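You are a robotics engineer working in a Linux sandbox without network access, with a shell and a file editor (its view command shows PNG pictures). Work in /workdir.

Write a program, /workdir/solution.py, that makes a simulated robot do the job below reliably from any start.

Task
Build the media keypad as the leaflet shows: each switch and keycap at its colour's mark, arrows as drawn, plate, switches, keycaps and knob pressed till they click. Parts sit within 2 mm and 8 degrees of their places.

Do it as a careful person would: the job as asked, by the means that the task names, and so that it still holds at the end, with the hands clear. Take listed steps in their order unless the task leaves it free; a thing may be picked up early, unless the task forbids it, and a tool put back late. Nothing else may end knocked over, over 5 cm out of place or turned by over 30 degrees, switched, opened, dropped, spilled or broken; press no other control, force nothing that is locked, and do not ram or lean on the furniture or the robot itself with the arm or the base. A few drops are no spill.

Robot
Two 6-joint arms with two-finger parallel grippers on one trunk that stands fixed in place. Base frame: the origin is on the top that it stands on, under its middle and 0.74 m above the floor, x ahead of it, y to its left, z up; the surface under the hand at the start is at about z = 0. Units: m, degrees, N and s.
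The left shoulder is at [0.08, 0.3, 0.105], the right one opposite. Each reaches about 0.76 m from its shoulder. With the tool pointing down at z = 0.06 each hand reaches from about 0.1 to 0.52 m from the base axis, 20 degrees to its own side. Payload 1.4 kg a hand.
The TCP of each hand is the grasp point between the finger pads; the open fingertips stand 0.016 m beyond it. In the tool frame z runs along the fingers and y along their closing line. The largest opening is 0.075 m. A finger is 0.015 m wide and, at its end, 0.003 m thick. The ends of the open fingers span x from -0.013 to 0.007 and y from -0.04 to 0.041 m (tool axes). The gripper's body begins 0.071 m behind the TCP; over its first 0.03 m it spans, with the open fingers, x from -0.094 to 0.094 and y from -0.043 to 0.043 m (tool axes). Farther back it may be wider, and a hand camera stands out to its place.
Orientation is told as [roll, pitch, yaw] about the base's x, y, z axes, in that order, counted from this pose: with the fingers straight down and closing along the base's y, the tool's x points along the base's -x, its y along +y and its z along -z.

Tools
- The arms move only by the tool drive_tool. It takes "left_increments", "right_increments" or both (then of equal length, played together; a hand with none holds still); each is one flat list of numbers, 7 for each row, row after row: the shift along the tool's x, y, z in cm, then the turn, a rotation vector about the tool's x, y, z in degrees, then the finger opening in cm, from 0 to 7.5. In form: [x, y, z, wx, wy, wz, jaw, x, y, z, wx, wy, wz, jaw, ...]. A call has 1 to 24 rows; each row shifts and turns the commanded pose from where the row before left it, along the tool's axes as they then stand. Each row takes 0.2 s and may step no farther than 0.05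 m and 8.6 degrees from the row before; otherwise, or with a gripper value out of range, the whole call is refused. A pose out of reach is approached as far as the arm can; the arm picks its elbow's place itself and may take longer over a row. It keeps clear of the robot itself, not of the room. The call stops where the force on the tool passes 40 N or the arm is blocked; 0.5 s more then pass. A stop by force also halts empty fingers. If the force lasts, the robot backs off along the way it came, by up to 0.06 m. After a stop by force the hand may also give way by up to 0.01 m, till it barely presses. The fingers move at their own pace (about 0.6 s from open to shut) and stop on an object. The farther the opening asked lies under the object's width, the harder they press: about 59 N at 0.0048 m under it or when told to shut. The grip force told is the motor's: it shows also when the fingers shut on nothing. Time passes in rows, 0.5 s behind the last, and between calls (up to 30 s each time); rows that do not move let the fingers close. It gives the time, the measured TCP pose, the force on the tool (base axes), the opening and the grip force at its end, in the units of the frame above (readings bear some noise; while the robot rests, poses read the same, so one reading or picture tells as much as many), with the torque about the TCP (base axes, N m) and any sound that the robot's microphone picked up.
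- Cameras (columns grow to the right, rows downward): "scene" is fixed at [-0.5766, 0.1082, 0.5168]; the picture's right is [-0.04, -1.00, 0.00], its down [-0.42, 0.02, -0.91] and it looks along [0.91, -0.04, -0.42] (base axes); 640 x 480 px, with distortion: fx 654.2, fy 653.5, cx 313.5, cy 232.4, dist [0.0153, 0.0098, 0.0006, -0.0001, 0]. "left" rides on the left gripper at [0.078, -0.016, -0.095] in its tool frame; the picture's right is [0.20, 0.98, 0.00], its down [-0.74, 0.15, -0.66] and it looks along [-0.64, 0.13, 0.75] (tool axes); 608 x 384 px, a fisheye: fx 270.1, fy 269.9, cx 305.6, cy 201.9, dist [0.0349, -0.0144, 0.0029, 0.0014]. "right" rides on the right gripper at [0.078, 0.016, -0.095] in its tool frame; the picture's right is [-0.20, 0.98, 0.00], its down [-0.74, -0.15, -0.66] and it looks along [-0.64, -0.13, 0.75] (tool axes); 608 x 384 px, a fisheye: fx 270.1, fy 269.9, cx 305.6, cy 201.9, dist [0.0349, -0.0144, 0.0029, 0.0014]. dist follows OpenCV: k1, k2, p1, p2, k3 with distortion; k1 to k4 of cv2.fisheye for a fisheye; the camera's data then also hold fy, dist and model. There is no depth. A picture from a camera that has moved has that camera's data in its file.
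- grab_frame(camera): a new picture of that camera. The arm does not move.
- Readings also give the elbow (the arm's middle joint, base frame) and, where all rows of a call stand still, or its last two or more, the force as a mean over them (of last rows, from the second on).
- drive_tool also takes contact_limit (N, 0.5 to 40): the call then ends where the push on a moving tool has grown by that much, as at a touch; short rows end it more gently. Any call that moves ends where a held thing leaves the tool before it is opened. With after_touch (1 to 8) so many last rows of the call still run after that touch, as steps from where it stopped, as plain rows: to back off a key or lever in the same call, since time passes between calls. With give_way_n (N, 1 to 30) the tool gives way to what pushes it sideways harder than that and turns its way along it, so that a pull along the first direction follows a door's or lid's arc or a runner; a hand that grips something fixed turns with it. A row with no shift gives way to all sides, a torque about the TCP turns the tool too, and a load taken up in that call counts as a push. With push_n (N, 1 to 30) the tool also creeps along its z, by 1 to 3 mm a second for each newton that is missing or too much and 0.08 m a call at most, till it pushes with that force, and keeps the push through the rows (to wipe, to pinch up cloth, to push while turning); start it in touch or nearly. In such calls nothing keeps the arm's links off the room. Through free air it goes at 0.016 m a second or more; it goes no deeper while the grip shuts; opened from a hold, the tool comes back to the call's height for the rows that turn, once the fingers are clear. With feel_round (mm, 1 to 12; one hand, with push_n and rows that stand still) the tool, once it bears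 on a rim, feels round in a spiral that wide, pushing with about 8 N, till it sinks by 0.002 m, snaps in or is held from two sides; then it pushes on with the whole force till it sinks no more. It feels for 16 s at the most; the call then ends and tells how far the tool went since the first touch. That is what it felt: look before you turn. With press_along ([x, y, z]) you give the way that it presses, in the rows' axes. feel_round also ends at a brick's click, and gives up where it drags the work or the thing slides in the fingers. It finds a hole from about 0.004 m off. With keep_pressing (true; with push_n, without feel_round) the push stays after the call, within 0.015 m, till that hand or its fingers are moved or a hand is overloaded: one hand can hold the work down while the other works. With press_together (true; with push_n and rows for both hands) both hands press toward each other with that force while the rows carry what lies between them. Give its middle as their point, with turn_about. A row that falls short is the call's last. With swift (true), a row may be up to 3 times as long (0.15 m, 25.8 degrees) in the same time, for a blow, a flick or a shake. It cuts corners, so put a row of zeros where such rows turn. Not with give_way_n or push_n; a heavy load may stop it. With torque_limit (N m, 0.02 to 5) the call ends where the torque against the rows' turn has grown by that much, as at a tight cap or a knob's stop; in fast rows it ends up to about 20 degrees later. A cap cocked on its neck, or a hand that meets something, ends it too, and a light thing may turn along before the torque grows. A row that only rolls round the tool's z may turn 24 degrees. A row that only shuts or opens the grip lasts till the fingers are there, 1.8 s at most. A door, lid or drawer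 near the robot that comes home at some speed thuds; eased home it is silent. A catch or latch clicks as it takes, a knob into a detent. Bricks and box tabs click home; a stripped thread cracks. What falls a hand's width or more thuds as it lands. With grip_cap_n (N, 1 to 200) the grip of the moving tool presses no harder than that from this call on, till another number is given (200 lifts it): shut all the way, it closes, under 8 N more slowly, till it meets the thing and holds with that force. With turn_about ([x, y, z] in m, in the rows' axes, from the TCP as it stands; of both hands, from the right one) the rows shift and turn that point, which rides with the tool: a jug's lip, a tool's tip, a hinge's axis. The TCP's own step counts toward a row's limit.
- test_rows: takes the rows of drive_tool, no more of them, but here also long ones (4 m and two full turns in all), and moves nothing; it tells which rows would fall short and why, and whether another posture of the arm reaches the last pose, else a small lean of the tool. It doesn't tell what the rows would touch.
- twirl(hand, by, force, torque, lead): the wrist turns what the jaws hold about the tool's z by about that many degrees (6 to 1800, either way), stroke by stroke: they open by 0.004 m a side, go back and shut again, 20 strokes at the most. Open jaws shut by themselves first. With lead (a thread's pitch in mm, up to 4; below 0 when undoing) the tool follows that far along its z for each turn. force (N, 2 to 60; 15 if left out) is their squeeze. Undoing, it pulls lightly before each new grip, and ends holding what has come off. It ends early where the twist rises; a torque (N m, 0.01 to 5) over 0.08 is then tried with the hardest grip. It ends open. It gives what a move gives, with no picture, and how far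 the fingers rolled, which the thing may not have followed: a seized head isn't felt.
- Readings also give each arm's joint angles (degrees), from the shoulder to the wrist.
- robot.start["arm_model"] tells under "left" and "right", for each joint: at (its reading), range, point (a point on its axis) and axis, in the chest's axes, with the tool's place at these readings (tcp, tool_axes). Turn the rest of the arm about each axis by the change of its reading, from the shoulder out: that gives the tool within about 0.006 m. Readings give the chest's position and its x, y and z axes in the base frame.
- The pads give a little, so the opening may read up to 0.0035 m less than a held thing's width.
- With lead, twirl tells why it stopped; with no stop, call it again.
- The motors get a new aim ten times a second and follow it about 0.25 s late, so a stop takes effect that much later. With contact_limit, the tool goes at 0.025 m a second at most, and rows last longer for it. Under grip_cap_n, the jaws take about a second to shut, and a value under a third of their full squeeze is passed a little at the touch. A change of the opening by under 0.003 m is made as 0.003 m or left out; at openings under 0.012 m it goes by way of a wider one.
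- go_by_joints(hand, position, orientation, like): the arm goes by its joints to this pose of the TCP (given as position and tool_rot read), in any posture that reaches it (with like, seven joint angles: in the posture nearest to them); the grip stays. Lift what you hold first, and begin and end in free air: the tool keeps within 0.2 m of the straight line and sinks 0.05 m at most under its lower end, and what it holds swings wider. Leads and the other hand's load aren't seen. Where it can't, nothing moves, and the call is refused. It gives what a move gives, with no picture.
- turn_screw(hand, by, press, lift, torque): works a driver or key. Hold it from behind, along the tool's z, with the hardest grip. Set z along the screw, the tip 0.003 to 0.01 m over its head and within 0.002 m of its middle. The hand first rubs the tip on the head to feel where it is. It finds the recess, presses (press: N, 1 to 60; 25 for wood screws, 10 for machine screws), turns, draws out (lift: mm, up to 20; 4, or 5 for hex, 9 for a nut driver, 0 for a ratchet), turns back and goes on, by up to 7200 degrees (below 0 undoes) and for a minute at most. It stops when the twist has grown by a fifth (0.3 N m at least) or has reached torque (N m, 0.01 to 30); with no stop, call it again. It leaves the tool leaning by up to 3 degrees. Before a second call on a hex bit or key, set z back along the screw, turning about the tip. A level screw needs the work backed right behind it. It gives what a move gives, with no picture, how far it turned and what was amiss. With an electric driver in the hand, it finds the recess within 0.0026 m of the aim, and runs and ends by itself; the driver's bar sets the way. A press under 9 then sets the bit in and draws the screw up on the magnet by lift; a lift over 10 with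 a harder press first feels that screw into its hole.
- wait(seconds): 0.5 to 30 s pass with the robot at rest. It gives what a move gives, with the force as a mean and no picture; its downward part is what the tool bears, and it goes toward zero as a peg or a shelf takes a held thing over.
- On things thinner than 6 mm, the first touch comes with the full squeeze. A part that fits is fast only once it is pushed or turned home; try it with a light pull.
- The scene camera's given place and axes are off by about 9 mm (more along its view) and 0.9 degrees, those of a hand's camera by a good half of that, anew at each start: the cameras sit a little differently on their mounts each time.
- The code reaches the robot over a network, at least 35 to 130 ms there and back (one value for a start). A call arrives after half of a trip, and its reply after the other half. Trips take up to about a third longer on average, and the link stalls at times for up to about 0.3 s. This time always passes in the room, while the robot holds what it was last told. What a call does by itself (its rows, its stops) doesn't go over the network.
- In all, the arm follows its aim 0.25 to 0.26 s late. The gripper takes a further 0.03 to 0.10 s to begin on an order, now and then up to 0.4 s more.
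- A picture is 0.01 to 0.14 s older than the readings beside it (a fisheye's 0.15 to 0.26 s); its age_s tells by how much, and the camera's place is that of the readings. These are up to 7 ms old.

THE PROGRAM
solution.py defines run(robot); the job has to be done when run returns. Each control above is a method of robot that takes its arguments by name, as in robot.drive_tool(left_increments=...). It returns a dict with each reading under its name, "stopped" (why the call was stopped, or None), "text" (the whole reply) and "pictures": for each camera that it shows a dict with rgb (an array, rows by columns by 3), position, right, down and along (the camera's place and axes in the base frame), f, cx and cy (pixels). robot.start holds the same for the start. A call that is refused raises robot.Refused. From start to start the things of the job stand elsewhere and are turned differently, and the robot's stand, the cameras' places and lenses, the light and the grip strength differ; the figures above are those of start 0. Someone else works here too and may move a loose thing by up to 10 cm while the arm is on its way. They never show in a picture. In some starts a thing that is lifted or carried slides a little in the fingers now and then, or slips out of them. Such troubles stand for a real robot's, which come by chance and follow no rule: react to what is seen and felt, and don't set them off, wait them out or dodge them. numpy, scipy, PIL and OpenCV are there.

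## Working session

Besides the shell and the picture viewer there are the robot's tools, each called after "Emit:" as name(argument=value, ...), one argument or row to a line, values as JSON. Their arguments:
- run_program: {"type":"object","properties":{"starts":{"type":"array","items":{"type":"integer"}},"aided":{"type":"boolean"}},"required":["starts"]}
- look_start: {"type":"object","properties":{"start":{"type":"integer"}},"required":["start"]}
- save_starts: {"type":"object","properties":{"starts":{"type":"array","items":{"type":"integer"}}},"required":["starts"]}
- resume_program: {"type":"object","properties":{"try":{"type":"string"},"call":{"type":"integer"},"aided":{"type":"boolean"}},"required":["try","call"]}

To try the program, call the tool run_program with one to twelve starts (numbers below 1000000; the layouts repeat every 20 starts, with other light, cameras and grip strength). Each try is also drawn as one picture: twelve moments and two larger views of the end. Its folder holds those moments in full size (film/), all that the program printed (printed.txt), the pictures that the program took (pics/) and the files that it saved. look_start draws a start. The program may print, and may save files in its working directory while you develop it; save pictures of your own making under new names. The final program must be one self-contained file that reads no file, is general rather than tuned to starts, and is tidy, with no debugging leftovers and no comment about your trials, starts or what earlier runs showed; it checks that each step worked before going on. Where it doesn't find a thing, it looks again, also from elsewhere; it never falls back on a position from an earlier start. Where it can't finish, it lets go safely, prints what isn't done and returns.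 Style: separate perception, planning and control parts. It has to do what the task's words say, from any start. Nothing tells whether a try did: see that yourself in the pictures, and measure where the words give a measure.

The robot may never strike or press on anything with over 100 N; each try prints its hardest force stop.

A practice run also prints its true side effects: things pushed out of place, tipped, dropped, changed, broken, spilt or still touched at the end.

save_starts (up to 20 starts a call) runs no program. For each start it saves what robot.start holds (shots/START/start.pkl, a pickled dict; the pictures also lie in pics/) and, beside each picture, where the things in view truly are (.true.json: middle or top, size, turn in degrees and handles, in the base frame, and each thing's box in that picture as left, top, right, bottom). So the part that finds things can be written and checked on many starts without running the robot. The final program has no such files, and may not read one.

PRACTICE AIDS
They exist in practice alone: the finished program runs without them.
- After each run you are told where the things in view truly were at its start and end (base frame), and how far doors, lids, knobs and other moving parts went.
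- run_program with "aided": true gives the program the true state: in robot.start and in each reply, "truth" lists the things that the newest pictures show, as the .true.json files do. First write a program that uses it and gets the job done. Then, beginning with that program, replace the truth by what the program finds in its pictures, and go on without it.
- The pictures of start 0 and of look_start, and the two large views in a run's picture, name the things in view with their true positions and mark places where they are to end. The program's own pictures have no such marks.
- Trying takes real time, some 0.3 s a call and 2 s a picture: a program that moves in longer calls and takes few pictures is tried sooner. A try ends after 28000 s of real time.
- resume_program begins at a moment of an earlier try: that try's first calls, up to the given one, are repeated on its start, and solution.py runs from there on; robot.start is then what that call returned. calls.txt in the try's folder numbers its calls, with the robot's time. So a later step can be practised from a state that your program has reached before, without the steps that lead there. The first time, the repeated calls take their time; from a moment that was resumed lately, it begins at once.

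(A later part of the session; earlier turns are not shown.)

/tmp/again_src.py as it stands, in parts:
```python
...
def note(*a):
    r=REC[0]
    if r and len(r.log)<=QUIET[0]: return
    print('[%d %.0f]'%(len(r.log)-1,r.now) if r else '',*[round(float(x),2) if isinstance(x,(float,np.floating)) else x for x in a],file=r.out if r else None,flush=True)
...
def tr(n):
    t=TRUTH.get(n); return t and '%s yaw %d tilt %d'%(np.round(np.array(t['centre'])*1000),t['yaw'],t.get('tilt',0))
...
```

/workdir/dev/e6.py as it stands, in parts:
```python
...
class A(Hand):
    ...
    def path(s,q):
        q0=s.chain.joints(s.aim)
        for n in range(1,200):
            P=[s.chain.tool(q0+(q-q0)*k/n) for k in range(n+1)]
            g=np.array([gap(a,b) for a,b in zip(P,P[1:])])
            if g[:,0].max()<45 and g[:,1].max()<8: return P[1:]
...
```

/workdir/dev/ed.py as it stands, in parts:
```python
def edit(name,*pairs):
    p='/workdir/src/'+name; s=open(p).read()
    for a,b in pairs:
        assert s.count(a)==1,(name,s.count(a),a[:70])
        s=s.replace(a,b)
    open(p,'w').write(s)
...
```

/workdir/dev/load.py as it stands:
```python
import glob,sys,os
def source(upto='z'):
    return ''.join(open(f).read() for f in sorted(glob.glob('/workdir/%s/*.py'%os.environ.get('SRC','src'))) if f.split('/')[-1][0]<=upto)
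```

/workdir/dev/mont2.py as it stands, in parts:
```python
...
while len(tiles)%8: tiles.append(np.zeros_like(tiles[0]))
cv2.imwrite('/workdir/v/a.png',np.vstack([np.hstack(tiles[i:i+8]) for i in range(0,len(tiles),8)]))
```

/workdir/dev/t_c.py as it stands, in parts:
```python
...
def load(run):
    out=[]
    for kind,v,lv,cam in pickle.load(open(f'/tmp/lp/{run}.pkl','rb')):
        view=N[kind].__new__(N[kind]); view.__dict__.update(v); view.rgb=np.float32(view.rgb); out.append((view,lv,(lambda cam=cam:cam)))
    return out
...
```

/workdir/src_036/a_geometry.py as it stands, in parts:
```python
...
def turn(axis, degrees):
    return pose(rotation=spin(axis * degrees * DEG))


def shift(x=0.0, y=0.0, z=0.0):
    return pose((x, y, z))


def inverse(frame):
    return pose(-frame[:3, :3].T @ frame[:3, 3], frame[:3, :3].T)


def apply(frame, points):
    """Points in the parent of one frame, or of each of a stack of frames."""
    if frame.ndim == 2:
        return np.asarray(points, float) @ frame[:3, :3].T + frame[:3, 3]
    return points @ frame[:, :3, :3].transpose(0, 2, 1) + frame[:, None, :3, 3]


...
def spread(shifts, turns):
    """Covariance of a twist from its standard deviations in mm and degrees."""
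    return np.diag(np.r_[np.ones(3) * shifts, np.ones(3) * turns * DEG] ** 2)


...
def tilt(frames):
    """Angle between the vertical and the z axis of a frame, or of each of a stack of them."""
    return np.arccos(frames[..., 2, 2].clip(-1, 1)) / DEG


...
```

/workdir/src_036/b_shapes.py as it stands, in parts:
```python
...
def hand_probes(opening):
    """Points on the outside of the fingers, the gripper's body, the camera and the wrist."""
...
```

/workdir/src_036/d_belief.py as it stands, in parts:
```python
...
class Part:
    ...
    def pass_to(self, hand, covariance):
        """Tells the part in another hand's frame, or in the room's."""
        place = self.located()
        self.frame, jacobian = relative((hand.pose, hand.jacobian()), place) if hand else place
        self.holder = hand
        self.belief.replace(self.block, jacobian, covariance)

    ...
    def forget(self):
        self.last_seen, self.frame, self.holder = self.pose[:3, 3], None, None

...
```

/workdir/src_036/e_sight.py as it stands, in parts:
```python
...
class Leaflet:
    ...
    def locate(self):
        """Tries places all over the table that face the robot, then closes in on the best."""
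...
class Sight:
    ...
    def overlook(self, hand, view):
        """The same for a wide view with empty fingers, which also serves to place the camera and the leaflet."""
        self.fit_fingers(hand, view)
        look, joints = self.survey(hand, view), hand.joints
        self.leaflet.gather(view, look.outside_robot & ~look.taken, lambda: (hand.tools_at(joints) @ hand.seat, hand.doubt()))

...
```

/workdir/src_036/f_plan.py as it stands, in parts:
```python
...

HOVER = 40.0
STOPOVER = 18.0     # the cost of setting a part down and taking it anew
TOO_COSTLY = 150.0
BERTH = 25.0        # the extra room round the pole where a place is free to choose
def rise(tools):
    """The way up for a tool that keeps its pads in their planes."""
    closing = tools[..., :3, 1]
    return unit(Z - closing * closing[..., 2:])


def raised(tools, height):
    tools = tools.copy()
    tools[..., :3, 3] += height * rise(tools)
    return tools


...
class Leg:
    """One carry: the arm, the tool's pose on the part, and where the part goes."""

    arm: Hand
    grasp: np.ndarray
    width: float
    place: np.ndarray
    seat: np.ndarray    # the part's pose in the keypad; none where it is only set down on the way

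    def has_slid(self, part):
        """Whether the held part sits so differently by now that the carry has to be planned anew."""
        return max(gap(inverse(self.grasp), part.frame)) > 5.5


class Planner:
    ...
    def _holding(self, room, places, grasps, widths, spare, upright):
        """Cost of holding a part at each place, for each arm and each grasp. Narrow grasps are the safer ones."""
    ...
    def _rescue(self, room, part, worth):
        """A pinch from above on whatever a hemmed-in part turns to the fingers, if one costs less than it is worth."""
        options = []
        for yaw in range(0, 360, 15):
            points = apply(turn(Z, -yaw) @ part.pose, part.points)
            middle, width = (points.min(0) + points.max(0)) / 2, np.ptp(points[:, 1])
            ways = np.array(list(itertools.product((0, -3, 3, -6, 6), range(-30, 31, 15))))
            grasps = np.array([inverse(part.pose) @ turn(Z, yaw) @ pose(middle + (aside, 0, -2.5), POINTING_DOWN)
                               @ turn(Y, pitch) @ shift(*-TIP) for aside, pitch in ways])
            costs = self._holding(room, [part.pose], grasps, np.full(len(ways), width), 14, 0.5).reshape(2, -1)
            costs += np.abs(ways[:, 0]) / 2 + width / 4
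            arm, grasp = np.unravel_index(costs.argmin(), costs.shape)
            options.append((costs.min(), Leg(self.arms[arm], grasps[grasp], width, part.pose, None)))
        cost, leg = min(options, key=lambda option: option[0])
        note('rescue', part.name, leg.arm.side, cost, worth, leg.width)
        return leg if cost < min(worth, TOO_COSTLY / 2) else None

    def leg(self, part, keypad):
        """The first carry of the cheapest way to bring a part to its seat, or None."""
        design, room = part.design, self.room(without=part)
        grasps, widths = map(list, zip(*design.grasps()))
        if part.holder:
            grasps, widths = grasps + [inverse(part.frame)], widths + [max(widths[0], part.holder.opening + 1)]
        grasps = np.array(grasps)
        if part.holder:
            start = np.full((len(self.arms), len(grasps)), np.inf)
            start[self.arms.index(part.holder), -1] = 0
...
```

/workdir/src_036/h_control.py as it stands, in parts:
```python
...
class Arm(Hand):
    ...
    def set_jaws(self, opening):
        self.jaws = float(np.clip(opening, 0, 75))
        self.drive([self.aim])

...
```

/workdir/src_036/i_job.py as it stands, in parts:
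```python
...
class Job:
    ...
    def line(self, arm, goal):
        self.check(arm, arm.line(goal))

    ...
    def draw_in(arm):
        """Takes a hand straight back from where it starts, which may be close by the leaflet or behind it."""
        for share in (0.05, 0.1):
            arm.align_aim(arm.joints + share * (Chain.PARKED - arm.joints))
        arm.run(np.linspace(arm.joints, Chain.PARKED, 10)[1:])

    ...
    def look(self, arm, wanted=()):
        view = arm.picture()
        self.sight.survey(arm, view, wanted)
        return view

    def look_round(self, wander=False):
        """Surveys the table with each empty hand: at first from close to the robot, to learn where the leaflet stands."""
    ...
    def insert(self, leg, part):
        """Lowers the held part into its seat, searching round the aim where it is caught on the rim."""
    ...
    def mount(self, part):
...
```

```bash
cd /workdir
ls runs/039_start214/pics | grep -v json | tr '\n' ' '; cat > dev/sheet.py <<'EOF'
"""sheet.py RUN cols scale name... -> v/a.png from a try's own pictures"""
import sys,glob,cv2,numpy as np
run,cols,scale=sys.argv[1],int(sys.argv[2]),float(sys.argv[3])
tiles=[]
for k in sys.argv[4:]:
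    f=glob.glob(f'/workdir/runs/{run}/pics/{int(k):03d}_*.png')[0]
    im=cv2.resize(cv2.imread(f),None,fx=scale,fy=scale,interpolation=cv2.INTER_CUBIC)
    cv2.putText(im,k,(5,20),0,0.7,(0,255,255),2); tiles.append(im)
while len(tiles)%cols: tiles.append(tiles[0]*0)
cv2.imwrite('/workdir/v/a.png',np.vstack([np.hstack(tiles[i:i+cols]) for i in range(0,len(tiles),cols)]))
EOF
```

```text
000_left.png 000_right.png 000_scene.png 012_left.png 018_left.png 023_left.png 028_right.png 034_right.png 039_right.png 044_left.png 049_left.png 055_right.png 060_right.png 068_left.png 071_left.png 075_left.png 083_left.png 089_left.png 096_left.png 099_left.png 102_left.png 108_left.png 114_left.png 119_left.png 123_left.png 126_left.png 134_left.png 139_left.png 146_left.png 151_left.png 154_left.png 157_left.png 172_left.png 175_left.png 178_left.png 192_left.png 196_left.png 199_left.png 214_left.png 218_left.png 221_left.png 236_left.png 239_left.png 242_left.png 257_left.png 261_left.png 264_left.png 279_left.png 282_left.png 285_left.png 300_left.png 303_left.png 306_left.png 321_left.png 324_left.png 328_left.png 341_left.png 347_right.png 351_right.png 355_right.png 361_right.png 366_left.png 370_left.png 374_left.png 377_left.png 390_left.png 393_left.png 396_left.png 411_left.png 414_left.png 417_left.png 432_left.png 435_left.png 438_left.png 453_left.png 456_left.png 459_left.png 474_left.png 477_left.png 480_left.png 495_left.png 498_left.png 501_left.png 514_left.png 520_right.png 525_left.png 530_left.png 533_left.png 536_left.png 550_left.png 553_left.png 556_left.png 569_left.png 572_left.png 576_left.png 590_left.png 593_left.png 596_left.png 611_left.png 614_left.png 617_left.png 628_left.png 631_left.png 634_left.png 649_left.png 652_left.png 655_left.png 670_left.png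 673_left.png 676_left.png 690_left.png 693_left.png 696_left.png 710_left.png 713_left.png 716_left.png 
```

View /workdir/runs/039_start214/film.png

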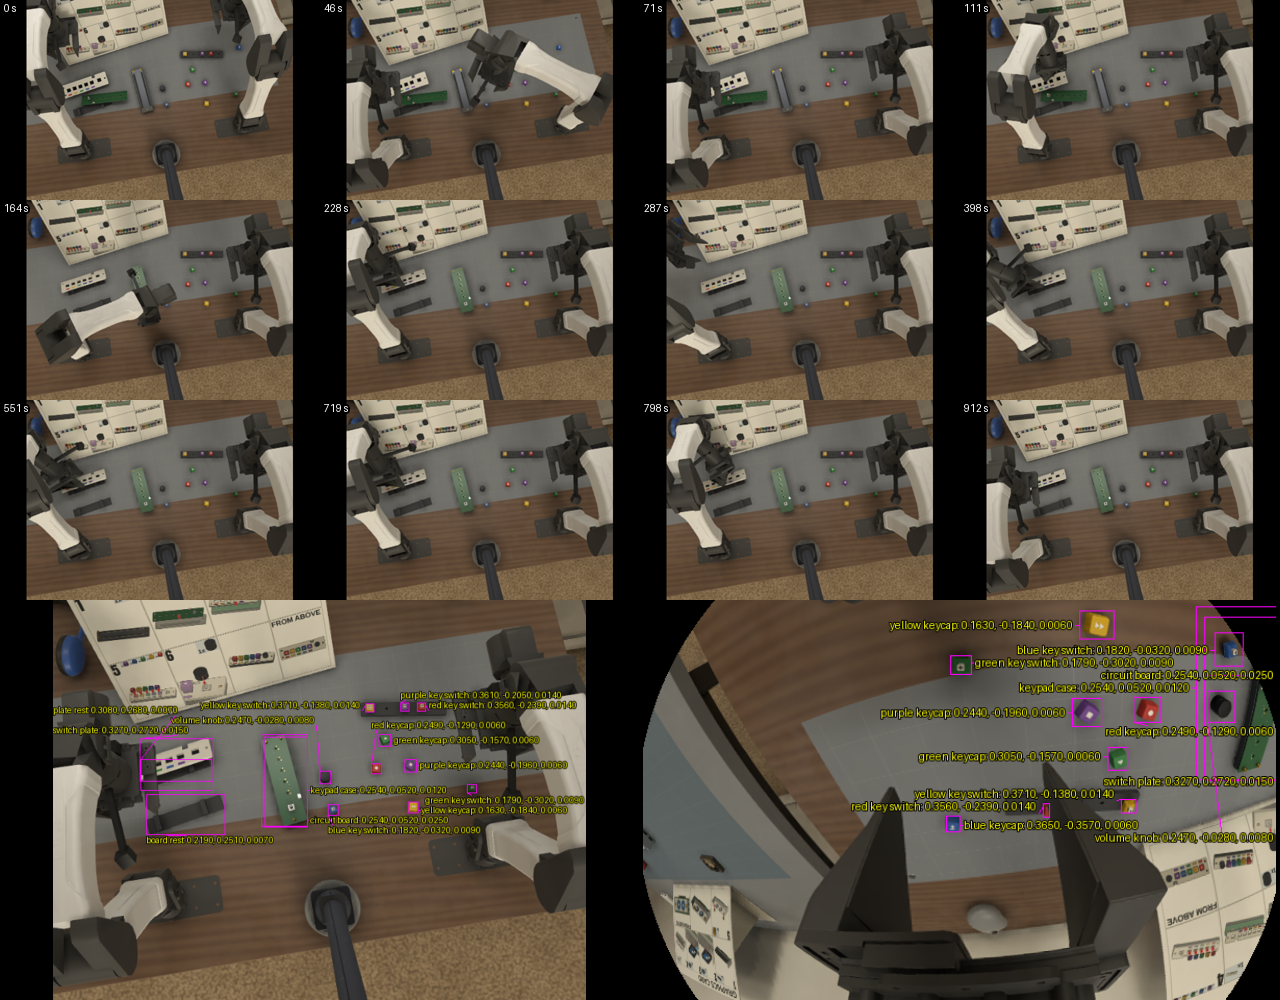

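```bash
cd /workdir; python dev/sheet.py 039_start214 3 0.72 68 71 75 83 89 96 108 114 119 172 175 178
```

```text
(no output)
```

View /workdir/v/a.png

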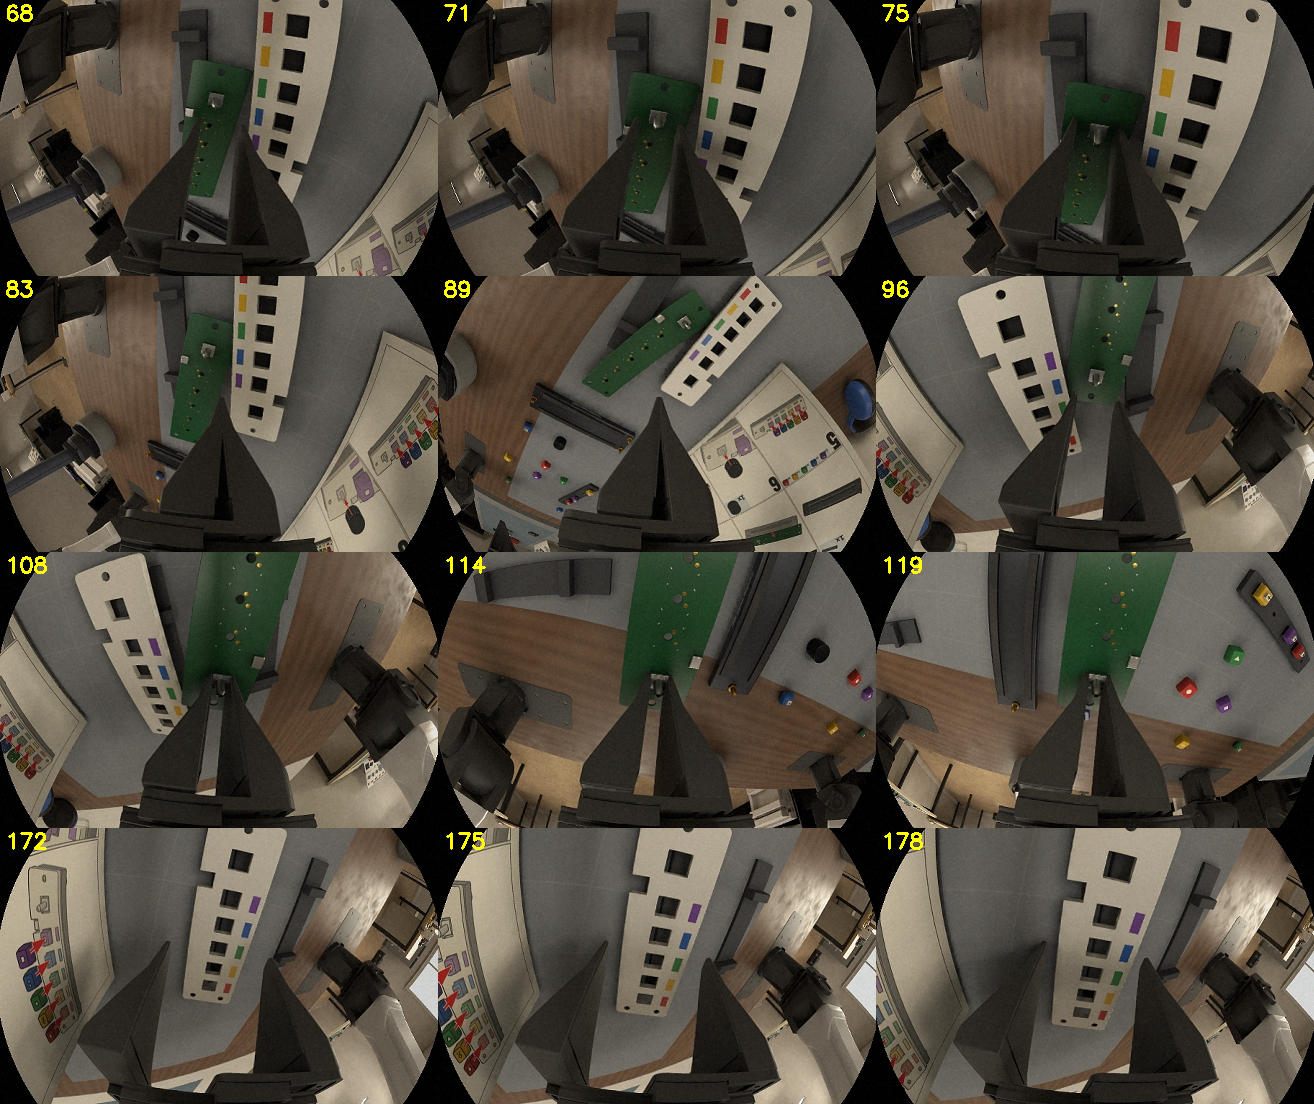

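```bash
cd /workdir; cat dev/build.py; cat dev/test_drag.py; cat dev/ed.py; grep -n -A12 '"plate rest"' shots/0/pics/*scene*.true.json | head -30; python - <<'EOF'
import json,glob
for f in glob.glob('/workdir/shots/14/pics/*scene*.true.json'):
    d=json.load(open(f)); d=d if isinstance(d,list) else d.get('things',d)
    for t in d:
        if 'rest' in t['name'] or 'plate' in t['name']: print(t)
EOF
```

```text
import sys
from load import *
s=source().replace('def run(robot)','def main(robot)')+open('/workdir/dev/hooks.py').read()
for f in sys.argv[1:]: s+=open(f).read()
open('/workdir/solution.py','w').write(s)

_insert=Job.insert; DONE=set(); RNG=np.random.default_rng(5)
def herd(self,part):
    self.find(part)
    p=(inverse(self.keypad.pose)@part.pose@pose(part.points.mean(0)))[:3,3]; s=np.sign(p[1])
    note('LIES',part.name,p,tilt(part.pose))
    if abs(p[1])<37 or abs(p[0])>80 or abs(p[1])>110: return
    start=self.keypad.pose@shift(p[0],p[1]+s*19,2.5)
    poses=[start@turn(Z,yaw)@pose(rotation=POINTING_DOWN)@shift(*-TIP) for yaw in (0,180)]
    arm,tool=self.planner.handiest(poses,self.active)
    self.travel(arm,arm.joints_for(shift(z=40)@tool),0); self.look(arm)
    p=(inverse(self.keypad.pose)@part.pose@pose(part.points.mean(0)))[:3,3]
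    axes=pose(rotation=tool[:3,:3])
    at=lambda y,z: pose(apply(self.keypad.pose,(p[0],y,z)))@axes@shift(*-TIP)
    self.line(arm,at(p[1]+s*19,3)); self.line(arm,at(s*(26+16),3)); self.line(arm,at(s*(26+24),3))
    part.forget(); part.last_seen=apply(self.keypad.pose,(p[0],s*35,5)); arm.line(raised(arm.pose,HOVER)); self.look(arm)
    self.find(part)
    note('HERDED',part.name,(inverse(self.keypad.pose)@part.pose@pose(part.points.mean(0)))[:3,3],tilt(part.pose))
def insert(self,leg,part):
    if part.large or part.name in DONE: return _insert(self,leg,part)
    DONE.add(part.name); arm=leg.arm
    seat=leg.seat.copy(); side=RNG.choice([-1,1])
    def over(h,dy): return self.keypad.pose@shift(0,dy,h)@seat@inverse(part.frame)
    self.travel(arm,arm.joints_for(over(HOVER,0))); self.expect(arm,self.keypad)
    dy=side*(RNG.uniform(30,34) if 'switch' in part.name else RNG.uniform(28,32))
    self.line(arm,over(20,dy)); self.line(arm,over(7 if 'switch' in part.name else -4 if 'cap' in part.name else 1,dy))
    arm.set_jaws(leg.width+8); note('DROPPED',part.name,dy)
    part.pass_to(None,spread(5,5)); part.forget()
    arm.line(raised(arm.pose,HOVER)); self.look(arm)
    with contextlib.suppress(Hitch): herd(self,part)
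Job.insert=insert
def edit(name,*pairs):
    p='/workdir/src/'+name; s=open(p).read()
    for a,b in pairs:
        assert s.count(a)==1,(name,s.count(a),a[:70])
        s=s.replace(a,b)
    open(p,'w').write(s)
def between(name,start,end,new):
    p='/workdir/src/'+name; s=open(p).read()
    assert s.count(start)==1,(start,s.count(start)); i=s.index(start); j=s.index(end,i)
    open(p,'w').write(s[:i]+new+s[j:])
{'name': 'switch plate', 'centre': [0.308, 0.268, 0.016], 'size': [0.178, 0.052, 0.005], 'yaw': -79.0, 'tilt': 0, 'foot_top_z': [0.014, 0.019], 'box': [79, 194, 186, 265]}
{'name': 'plate rest', 'centre': [0.308, 0.268, 0.007], 'size': [0.15, 0.03, 0.014], 'yaw': -79.0, 'tilt': 0, 'foot_top_z': [0.0, 0.014], 'box': [85, 210, 168, 249]}
```

```bash
cd /workdir; sed -n 95,292p src/d_belief.py
```

```text
    def correct(self, change):
        self.errors += change[:19]
        self.wobble += change[19:25]
        self.seat = moved(self.seat, change[25:])

    def read(self, reply):
        before, self.joints = self.joints, read_joints(reply, self.side, self.chain)
        opening = reply[self.side + "_grip_width"] * 1000
        if abs(opening - self.opening) > 0.15:
            self.opening, self.fingers = opening, fingers_shape(opening)
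        distance, angle = gap(self.chain.tool(before), self.chain.tool(self.joints))
        if distance > 0.25 or angle > 0.15:
            self.slack = np.clip(self.slack - (self.joints[0] - before[0]) / self.PLAY, -1, 1)
            keep = np.exp(-0.03 - distance / 200 - angle / 60)
            self.wobble *= keep
            fade = self.belief.blank()
            fade[:, self.wobble_block] = keep * np.eye(6)
            self.belief.replace(self.wobble_block, fade, (1 - keep ** 2) * self.WOBBLE)

    def _foot_error(self, errors):
        return moved(pose(self.chain.foot), errors[13:]) @ pose(-self.chain.foot)

    def _true_joints(self, joints, errors):
        return joints + errors[:6] + errors[6:12] * (joints - self.USUAL)

    def _true_pose(self, joints, errors):
        joints = self._true_joints(joints, errors)
        joints[0] += errors[12] * self.slack
        return moved(self._foot_error(errors) @ self.chain.tool(joints), self.wobble)

    @property
    def pose(self):
        return self._true_pose(self.joints, self.errors)

    @property
    def camera(self):
        return self.pose @ self.seat

    def tools_at(self, joints):
        """Where the tool would truly be at these readings."""
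        return self._foot_error(self.errors) @ self.chain.tool(self._true_joints(joints, self.errors))

    def joints_for(self, tools):
        """What the joints should read for the tool to be truly at a pose."""
        joints = self.chain.joints(inverse(self._foot_error(self.errors)) @ tools)
        return self.USUAL + (joints - self.errors[:6] - self.USUAL) / (1 + self.errors[6:12])

    def joints_near(self, tool, point, free=(0, 1, 2, 3, 4, 5)):
        """The same for a pose close by. With four free joints, only a point's place and the yaw are met."""
        joints, free = self.joints.copy(), list(free)
        rows = [0, 1, 2, 5] if len(free) == 4 else slice(None)
        for _ in range(3):
            miss = twist_between(self._true_pose(joints, self.errors) @ pose(point), tool @ pose(point))
            joints[free] += np.linalg.solve(self.chain.slopes(joints, point)[rows][:, free], miss[rows])
        return joints

    def jacobian(self):
        """The tool's twist per change of the state."""
        here, jacobian = self.pose, self.belief.blank()
        for index, nudge in zip(self.block, 1e-4 * np.eye(19)):
            jacobian[:, index] = twist_between(here, self._true_pose(self.joints, self.errors + nudge)) / 1e-4
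        jacobian[:, self.wobble_block] = np.eye(6)
        return jacobian

    def doubt(self):
        """By how many degrees the tool may be turned from where it is believed to point."""
        return np.sqrt(np.diag(self.belief.doubt(self.jacobian()))[3:].mean()) / DEG

    def riding(self, frame, block):
        """Pose and Jacobian in the room of a frame that rides on the tool."""
        tool = self.pose
        jacobian = carried_twist(tool[:3, :3] @ frame[:3, 3]) @ self.jacobian()
        jacobian[:, block] = twist_axes(tool[:3, :3])
        return tool @ frame, jacobian


def relative(base, other):
    """Pose and Jacobian of one frame in another, from those of both in the room."""
    (base_pose, base_jacobian), (other_pose, other_jacobian) = base, other
    difference = other_jacobian - carried_twist(other_pose[:3, 3] - base_pose[:3, 3]) @ base_jacobian
    return inverse(base_pose) @ other_pose, twist_axes(base_pose[:3, :3].T) @ difference


class Part:
    """A part of the keypad. Its frame is told in the room, or in the tool of the hand that holds it."""

    def __init__(self, belief, design):
        self.belief, self.design, self.name = belief, design, design.name
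        self.frame = self.holder = self.pinch = self.last_seen = None
        self.solids = design.solids
        self.points = np.vstack([solid.vertices for solid in self.solids])
        self.radius = np.linalg.norm(self.points, axis=1).max()
        self.large = self.radius > 50
        self.has_arrow = not self.large and len(design.turns) == 1
        self.votes = np.zeros(4)    # for the quarter turns at which its arrow may point
        self.lenience = 0.0         # how much worse than usual a picture may match it and still be taken for it
        self.tampings = 0
        self.tumbled = False        # whether it has had to be found anew after it was held
        belief.join(self, np.zeros((6, 6)))

    def correct(self, change):
        if self.frame is not None:
            self.frame = moved(self.frame, change)

    @property
    def pose(self):
        return self.holder.pose @ self.frame if self.holder else self.frame

    def contour(self):
        """A coarse grid of points over the box around it."""
        spans = zip(self.points.min(0), self.points.max(0))
        return np.array(list(itertools.product(*(np.linspace(low, high, int((high - low) / 25) + 2) for low, high in spans))))

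    def settled(self, frame):
        """The pose into which it tips about its lowest point, to lie in the nearest way that it can."""
        up = min((rest[2, :3] for rest in self.design.resting()), key=lambda up: np.linalg.norm(up - frame[2, :3]))
        pivot = min(apply(frame, self.points), key=lambda point: point[2])
        return pose(pivot, spin(np.cross(frame[:3, :3] @ up, Z))) @ pose(-pivot) @ frame

    def located(self):
        if self.holder:
            return self.holder.riding(self.frame, self.block)
        jacobian = self.belief.blank()
        jacobian[:, self.block] = np.eye(6)
        return self.frame, jacobian

    def alternatives(self):
        """How it may have moved since it was last seen, the usual first: each a rarity, a frame and a covariance."""
        if not self.holder:
            yield 0, self.frame, np.zeros((6, 6))
            yield 0.13, self.frame, spread((3, 3, 1), (0.5, 0.5, 2) if self.large else (4, 4, 8))
            if self.large:
                yield 0.22, self.frame, spread((14, 14, 3), (1, 1, 5))
            return
        swings = () if self.design.matt else ((0.2, -15), (0.2, 15), (0.22, -30), (0.22, 30))
        for rarity, angle in ((0, 0), (0.13, 0), *swings):
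            frame = shift(*TIP) @ turn(Y, angle) @ shift(*-TIP) @ self.frame
            slide = spread((1.8, 0.3, 1.8), (1.5, 6, 1.5)) if rarity else spread((0.15, 0.03, 0.15), (0.1, 0.5, 0.1))
            pivot = carried_twist(frame[:3, 3] - TIP)
            yield rarity, frame, pivot @ slide @ pivot.T

    def strays(self, frame):
        """Whether a frame in the tool would have the part too far from where it was pinched to be still held."""
        return np.linalg.norm(apply(frame, self.pinch) - TIP) > 5 + self.radius / 8

    def put(self, frame, covariance):
        self.frame, self.holder, self.votes, self.tumbled = frame, None, np.zeros(4), self.pinch is not None
        self.belief.replace(self.block, self.belief.blank(), covariance)

    def _retell(self, change):
        self.frame = self.frame @ change
        if self.holder:
            self.pinch = apply(inverse(change), self.pinch)

    def vote(self, scores):
        """Turns the frame to where most pictures so far have shown the arrow."""
        self.votes += scores
        best = self.votes.argmax()
        self.votes = np.roll(self.votes, -best)
        self._retell(turn(Z, 90 * best))

    def reverse(self):
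        """Takes what was believed to be its top for its bottom."""
        self._retell(shift(z=self.points[:, 2].max()) @ turn(X, 180))

    def pass_to(self, hand, covariance):
        """Tells the part in another hand's frame, or in the room's."""
        place = self.located()
        self.frame, jacobian = relative((hand.pose, hand.jacobian()), place) if hand else place
        self.holder = hand
        self.belief.replace(self.block, jacobian, covariance)

    def grip(self, hand, grasp):
        """Passes the part to a hand whose pads have centred it and squared it up."""
        self.pass_to(hand, spread((0.4, 2, 0.4), (2, 2, 4)))
        self.pinch, self.tampings = apply(grasp, TIP), 0
        miss = twist_between(self.frame, inverse(grasp))
        miss[1] = -apply(self.frame, self.pinch)[1]
        jacobian = self.belief.blank()
        jacobian[:, self.block] = np.eye(6)
        jacobian[1, self.block] = carried_twist(self.frame[:3, :3] @ self.pinch)[1]
        information = np.diag([0, 1 / 0.3, 0, 1 / (1.5 * DEG), 0, 1 / DEG]) ** 2
        self.belief.learn(jacobian, information, information @ miss)

    def loosen(self, shifts, turns):
        self.belief.loosen(self.block, spread(shifts, turns))

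    def forget(self):
        self.last_seen, self.frame, self.holder = self.pose[:3, 3], None, None

    def take_on(self, part, frame):
        """Makes a mounted part a piece of this one. A large part covers what lies below, except the pins."""
        if part.large:
            self.solids = [solid.placed(np.eye(4), solid.step if solid.tone == "brass" else None) for solid in self.solids]
        self.solids = self.solids + [solid.placed(frame, solid.step) for solid in part.solids]
```

```bash
cd /workdir/dev; grep -n "14)" ../src/f_plan.py ../src/i_job.py; grep -n ", 14," ../src/f_plan.py; grep -n "resting\|rests" ../src/*.py; sed -n '/def _guesses/,/def survey/p' ../src/e_sight.py | head -150
```

```text
../src/i_job.py:146:        self.travel(arm, arm.joints_for(over(HOVER)), leg.width + 14)
../src/i_job.py:156:            arm.set_jaws(leg.width + 14)
260:            costs = self._holding(room, [part.pose], grasps, np.full(len(ways), width), 14, 0.5).reshape(2, -1)
279:            start = self._holding(room, [part.pose], grasps, widths, 14, 0.5)
294:                there = np.vstack([there, self._holding(room, stops, grasps, widths, 14, 0.5)])
../src/b_shapes.py:119:    rests: tuple = ()       # the other ways in which it may lie, as turns about its x and y
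../src/b_shapes.py:134:    def resting(self, leans=()):
../src/b_shapes.py:137:        frames = [turn(X, roll) @ turn(Y, pitch) for roll, pitch in ((0, 0), *leans, *self.rests)]
../src/b_shapes.py:155:    yield Design("circuit board", board_shape(), "green", (0, 0, 15.4), rests=((0, 12), (0, -12), (0, 25), (0, -25)),
../src/d_belief.py:211:        up = min((rest[2, :3] for rest in self.design.resting()), key=lambda up: np.linalg.norm(up - frame[2, :3]))
../src/e_sight.py:176:        for index, rest in enumerate(part.design.resting()[:2 if part.design.reversible else None]):
../src/f_plan.py:289:        for index, rest in enumerate(design.resting(design.tips)[:1 if part.large else None]):
../src/h_control.py:99:        resting, elbow = (self.aim + self.joints) / 2, self.joints[2]
../src/h_control.py:106:            resting = np.where(off, self.joints + miss, resting)
../src/h_control.py:107:            if not self.drive([resting + off * pulse, resting, resting]):
```

```bash
cd /workdir/dev; sed -n 140,330p ../src/e_sight.py
```

```text
    def centred(self, solids, frame):
        """The pose shifted on the level so that the shape's main tone lies on the blob."""
        shown = self.main[self._tones(solids, frame)]
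        if not shown.any():
            return frame
        up = self.look.camera[2, :3]
        found, drawn = (ray * (frame[:3, 3] @ up + 10) / (ray @ up) for ray in (self.own @ self.rays, shown @ self.rays))
        return pose(found - drawn) @ frame

    def mismatch(self, part, frame):
        """The pixels that disagree with a pose, as a share of the blob.

        Signs, sockets and stems count more, and so do corners that would lie within a known thing.
        """
        tones = self._tones(part.solids, frame)
        wrong = 1 - self.matches[tones, np.arange(len(tones))]
        telling = np.isin(tones, self.TELLING) | (self.main[tones] & self.bright)
        buried = [solid.contains(apply(inverse(other) @ frame, part.points), 1.5)
                  for solids, other in self.look.scene[1:] for solid in solids if solid.radius > 50 and not solid.holes]
        return (wrong * (1 + 2 * telling)).sum() / max(self.own.sum(), 1) + 3 * np.any(buried, axis=0).mean()


def fitted(look, part, frame, shifts, turns):
    """Fits a part near a pose in the camera's frame, given how far off it may be in its own axes."""
    axes = twist_axes(frame[:3, :3])
    doubt = axes @ spread(shifts, turns) @ axes.T
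    return Fit(look.view, part.solids, frame, doubt, look.scene, hunt(look.view, part.solids, frame, doubt, look.scene))


def recognise(look, blob, parts):
    """The part among these that a blob shows, lying on the table or on a known thing, with its fit; or None."""
    patch, to_camera, guesses = Patch(look, blob), inverse(look.camera), {}
    floors = (0, blob.backdrop - 2) if 12 < blob.backdrop < 45 else (0,)
    for part, floor in itertools.product(parts, floors):
        middle = (part.points.min(0) + part.points.max(0)) / 2 * (not part.large)
        for index, rest in enumerate(part.design.resting()[:2 if part.design.reversible else None]):
            for yaw in range(0, 360 // (1 if index else len(part.design.turns)), 15):
                frame = shift(z=floor) @ turn(Z, yaw) @ rest
                frame[:2, 3] += (blob.at(apply(frame, middle)[2]) - apply(frame, middle))[:2]
                frame = patch.centred(part.solids, to_camera @ frame)
                guesses[patch.mismatch(part, frame) + 0.03 * bool(index)] = part, floor, frame
    tried, results = [], []
    for part, floor, frame in map(guesses.get, sorted(guesses)):
        if len(tried) < 7 and all(other is not part or gap(frame, before)[1] > 20 for other, before in tried):
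            tried.append((part, frame))
            doubt = ((6, 4, 8), (4, 8, 6)) if part.large else ((2, 2, 5), 10) if floor else ((1.5, 1.5, 4), (3, 3, 8))
            fit = fitted(look, part, frame, *doubt)
            results.append((patch.mismatch(part, fit.pose) + 1.2 * (1 - fit.support) + fit.oddity, part, fit))
    results.sort(key=lambda result: result[0])
    note_guesses(look, blob, results)
    fault, part, fit = results[0]
    by_edges = ramp(fit.support, 0.68, 0.9) * ramp(fit.length / (3.5 if part.large else 1), 50, 90)
    allowed = 0.75 + part.design.gloss * by_edges + part.lenience
    needed = max(0.6, part.design.clarity[part.pinch is not None] - part.lenience)
    return (part, fit) if fault < allowed and fit.support > needed and fit.length > 35 else None


def arrow_scores(view, part, frame, others):
    """How well a keycap's top matches its arrow at each quarter turn; nothing where the top is hidden."""
    step = 0.5
    grid = np.stack([*np.mgrid[-14:15, -14:15] * step, np.full((29, 29), CAP_TOP)], -1)
    seen, distance = apply(frame, grid), np.linalg.norm(frame[:3, 3])
    hidden = cast(others, unit(seen[3:-3, 3:-3].reshape(-1, 3)))[0] < distance - 5
    facing = -unit(frame[:3, 3]) @ frame[:3, 2]
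    if hidden.any() or facing < 0.35 or not view.shows(view.project(seen)).all():
        return np.zeros(4)
    top = np.float32(view.sample(view.project(seen)) @ contrast("white", part.design.tone))
    sign = np.isfinite(cast([(part.solids[2:], shift(z=1000))], unit(grid.reshape(-1, 3) + 1000 * Z))[0])
    sign = cv2.GaussianBlur(np.float32(sign.reshape(29, 29)), (0, 0), distance / view.focal[0] / step)[3:-3, 3:-3]
    scores = [cv2.matchTemplate(top, np.rot90(sign, quarter).copy(), cv2.TM_CCOEFF_NORMED).max() for quarter in range(4)]
    note_arrow(part, distance, facing, scores)
    return np.array(scores) * facing * (130 / distance) ** 2


def recognise_by_marks(look, blobs, part):
    """The fit of a large part that is found by its pins or colour marks, or None."""
    marks = [(SEEN_AS.get(solid.tone, solid.tone), solid.centre) for solid in part.solids
             if solid.tone in HUES and solid.radius < 15]
    blobs = [blob for blob in blobs if 8 < blob.area < 600 and blob.distance < 400]
    pairs = [(blob, centre) for tone, centre in marks for blob in blobs if blob.tone == tone]
    eye, guesses = look.eye, []
    for (first, near), (second, far) in itertools.combinations(pairs, 2):
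        seen, meant = second.at(far[2]) - first.at(near[2]), far - near
        if np.hypot(*meant[:2]) < 20 or not 0.85 < np.hypot(*seen[:2]) / np.hypot(*meant[:2]) < 1.2:
            continue
        frame = turn(Z, (np.arctan2(seen[1], seen[0]) - np.arctan2(meant[1], meant[0])) / DEG)
        frame[:3, 3] = eye + (first.at(near[2]) - eye) * np.hypot(*meant[:2]) / np.hypot(*seen[:2]) - frame[:3, :3] @ near
        met = {}
        for blob, centre in pairs:
            miss = np.linalg.norm(np.cross(apply(frame, centre) - eye, blob.ray))
            met[id(blob)] = max(met.get(id(blob), 0), ramp(miss, 10, 2))
        guesses.append((sum(met.values()), frame))
    for score, frame in sorted(guesses, key=lambda guess: -guess[0])[:3]:
        if score > 2.4:
            fit = fitted(look, part, inverse(look.camera) @ frame, (4, 4, 8), (3, 2, 3))
            note_guesses(look, None, [(score, part, fit)])
            if fit.support > 0.6 and fit.length > 120:
                return fit
    return None


class Ground:
    """A map of the table that tells where it is bare and where something lies."""

    CELL, CORNER, SHAPE = 2.0, np.array([-300, -760]), (560, 760)
    UNSEEN, BARE, CLUTTER, DIM = range(4)

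    def __init__(self):
        self.points = np.stack([*(np.indices(self.SHAPE) * self.CELL + self.CORNER[:, None, None]), np.zeros(self.SHAPE)], -1)
        self.labels = np.full(self.SHAPE, self.UNSEEN, np.uint8)
        self.distance = np.full(self.SHAPE, 560.0)

    def cells(self, points):
        cells = ((points[..., :2] - self.CORNER) / self.CELL + 0.5).astype(int).clip(0, np.array(self.SHAPE) - 1)
        return cells[..., 0], cells[..., 1]

    def update(self, look):
        """Takes over what a picture shows from about as near as any before it."""
        distance = np.linalg.norm(self.points - look.eye, axis=-1)
        cells = np.nonzero(distance < self.distance + 40)
        shown, pixels = look.shown(self.points[cells])
        labels = look.labels()[pixels]
        told = shown & (np.isin(labels, (self.BARE, self.CLUTTER)) | (self.labels[cells] != self.BARE))
        cells, labels = (cells[0][told], cells[1][told]), labels[told]
        self.labels[cells] = np.where(labels == self.DIM, self.CLUTTER, labels)
        self.distance[cells] = np.where(labels == self.UNSEEN, 560, distance[cells])


class Leaflet:
    """The leaflet on its stand, found as a sheet that is brighter than what lies around it in every picture.

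    Its frame lies in the middle of its foot, with x toward the back.
    """

    HALF, HEIGHT, DEPTH, LEAN = 210, 265, 190, 0.5

    def __init__(self):
        self.frame, self.pictures = None, []
        profile = ((0, 0), (self.LEAN * self.HEIGHT, self.HEIGHT), (self.DEPTH, 0))
        self.solid = Solid("white", [(x, y, z) for x, z in profile for y in (-self.HALF - 10, self.HALF + 10)], step=None)

    def gather(self, view, usable, camera):
        """Keeps a picture's brightness at half size, with a function that tells the camera's pose and its doubt."""
        red = cv2.resize(view.rgb[..., 0], None, fx=0.5, fy=0.5, interpolation=cv2.INTER_AREA)
        self.pictures.append((view, np.where(usable, np.log(cv2.medianBlur(red, 3) + 10), np.nan), camera))

    def _scores(self, places, reach):
        """How well the pictures show the sheet's border at each place, given as x, y and yaw."""
        slope = np.array([self.LEAN, 0, 1]) * self.HEIGHT
        border = [(y * Y, -X, unit(slope)) for y in np.linspace(-0.9, 0.9, 8) * self.HALF]
        border += [(slope + y * Y, unit(slope), -unit(slope)) for y in np.linspace(-0.8, 0.8, 4) * self.HALF]
        border += [(share * slope + side * self.HALF * Y, side * Y, -side * Y)
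                   for share in (0.1, 0.3, 0.55, 0.8) for side in (-1, 1)]
        points = np.array([point + reach * way for point, *ways in border for way in ways])
        points = np.float32(points @ spin_about(2, places[:, 2] * DEG).transpose(0, 2, 1) + places[:, None] * (1, 1, 0))
        scores = np.zeros(len(places))
        for view, level, camera in self.pictures:
            frame, doubt = camera()
            frame = np.float32(inverse(frame))
            pixels = np.float32(view.project(points @ frame[:3, :3].T + frame[:3, 3])) / 2
            levels = cv2.remap(level, pixels[..., 0], pixels[..., 1], cv2.INTER_NEAREST, borderValue=np.nan)
            scores += np.nansum(((levels[:, 1::2] - levels[:, ::2]) / 0.4).clip(-1, 1), axis=1) / (1 + doubt ** 2)
        return scores

    def locate(self):
        """Tries places all over the table that face the robot, then closes in on the best."""
        random = np.random.default_rng(2)
        back, side, yaw = random.uniform((250, -550, -70), (700, 550, 70), (30000, 3)).T
        middles = (back + 1j * side) * np.exp(1j * yaw * DEG)
        places = np.c_[middles.real, middles.imag, yaw]
        places = places[np.argsort(-self._scores(places, 35))[:400]]
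        for reach in (30, 25, 20, 16, 14, 12):
            steps = reach * np.array([0.45, 0.45, 0.12]) * random.standard_normal((16, *places.shape))
            tried = places + steps * np.sign(np.arange(16))[:, None, None]
            scores = self._scores(tried.reshape(-1, 3), reach).reshape(16, -1)
            places = tried[scores.argmax(0), np.arange(len(places))][np.argsort(-scores.max(0))[:8 * reach]]
        self.frame = shift(*places[0, :2]) @ turn(Z, places[0, 2])
        note_leaflet(self, scores.max())

    def hides(self, eye, rays):
        if self.frame is None:
            return np.zeros(rays.shape[:-1], bool)
        depth = self.solid.depth(apply(inverse(self.frame), eye), rays.reshape(-1, 3) @ self.frame[:3, :3])
        return np.isfinite(depth).reshape(rays.shape[:-1])

    def intrusion(self, points):
        """How far points reach into the leaflet, or into the unknown room behind it; negative outside."""
        if self.frame is None:
            return np.full(points.shape[:-1], -np.inf)
        x, y, z = np.moveaxis(apply(inverse(self.frame), points), -1, 0)
```

```bash
cd /workdir/dev; python - <<'EOF'
from ed import *
edit('f_plan.py',
('''HOVER = 40.0
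''','''HOVER = 40.0
SPARE = 14.0        # by how much the fingers open wider than what they are to take
'''),
('''    seat: np.ndarray    # the part's pose in the keypad; none where it is only set down on the way
''','''    seat: np.ndarray    # the part's pose in the keypad; none where it is only set down on the way
    spare: float = SPARE
'''),
('np.full(len(ways), width), 14, 0.5)','np.full(len(ways), width), SPARE, 0.5)'),
('''    def leg(self, part, keypad):
''','''    def _nip(self, room, part, worth):
        """A shallow grasp with barely open fingers on a part that leans on the table, if one costs less than it is worth."""
        grasps, widths = map(np.array, zip(*part.design.grasps()))
        tools, spare = part.pose @ grasps, 5
        dips = -apply(tools, hand_probes(widths[0] + spare))[..., 2].min(1)
        lifts = (dips / rise(tools)[:, 2].clip(0.5)).clip(0, 2.5)
        grasps = inverse(part.pose) @ raised(tools, lifts[:, None])
        costs = self._holding(room, [part.pose], grasps, widths, spare, 0.5).reshape(2, -1) + 3 * lifts
        arm, grasp = np.unravel_index(costs.argmin(), costs.shape)
        note('nip', part.name, self.arms[arm].side, costs.min(), worth, 'lift', lifts[grasp], 'tilt', tilt(part.pose), tilt(-grasps[grasp]))
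        return Leg(self.arms[arm], grasps[grasp], widths[0], part.pose, None, spare) if costs.min() < worth else None

    def leg(self, part, keypad):
'''),
('''grasps, widths, 14, 0.5)
            rescue = not part.large and start.min() > 2 * STOPOVER and self._rescue(room, part, start.min() - STOPOVER)
''','''grasps, widths, SPARE, 0.5)
            last_resort = self._nip if part.large else self._rescue
            rescue = start.min() > 2 * STOPOVER and last_resort(room, part, min(start.min() - STOPOVER, TOO_COSTLY / 2))
'''),
('return leg if cost < min(worth, TOO_COSTLY / 2) else None','return leg if cost < worth else None'),
('stops, grasps, widths, 14, 0.5)','stops, grasps, widths, SPARE, 0.5)'))
edit('i_job.py',
('over(HOVER)), leg.width + 14)','over(HOVER)), leg.width + leg.spare)'),
('arm.set_jaws(leg.width + 14)','arm.set_jaws(leg.width + leg.spare)'))
EOF
cat > test_roll.py <<'EOF'

_pick=Job.pick; DONE=[]
def pick(self,leg,part):
    if part.name!='switch plate' or DONE: return _pick(self,leg,part)
    before=part.pose
    _pick(self,leg,part)
    DONE.append(1); arm=leg.arm
    rng=np.random.default_rng(int(abs(before[0,3])*7)%1000)
    change=shift(rng.uniform(-8,8),rng.choice([-1,1])*rng.uniform(17,27))@turn(Z,rng.uniform(-6,6))
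    def over(h): return shift(z=h)@before@change@inverse(part.frame)
    self.line(arm,over(15)); self.line(arm,over(1.5))
    arm.set_jaws(75); note('DROPPED',change[:2,3])
    part.pass_to(None,spread(5,5))
    arm.line(raised(arm.pose,HOVER)); self.look(arm,[part]); note('AFTER',part.frame is not None and tilt(part.pose),tr(part.name))
    if part.frame is not None and rng.random()<0.5: part.forget()
Job.pick=pick
def build(self):
    for arm in self.arms:
        self.sight.overlook(arm, arm.view)
        self.draw_in(arm)
    self.sight.leaflet.locate()
    self.look_round()
    del self.parts[3:]
    for part in self.parts[1:3]: self.mount(part)
_build=Job.build
def build(self):
    everything=self.parts; self.parts=everything[:3]; _build(self)
Job.build=build
EOF
python build.py test_roll.py && python -c "
import sys; sys.path.insert(0,'/workdir'); import solution; print('ok')"
```

```text
ok
```

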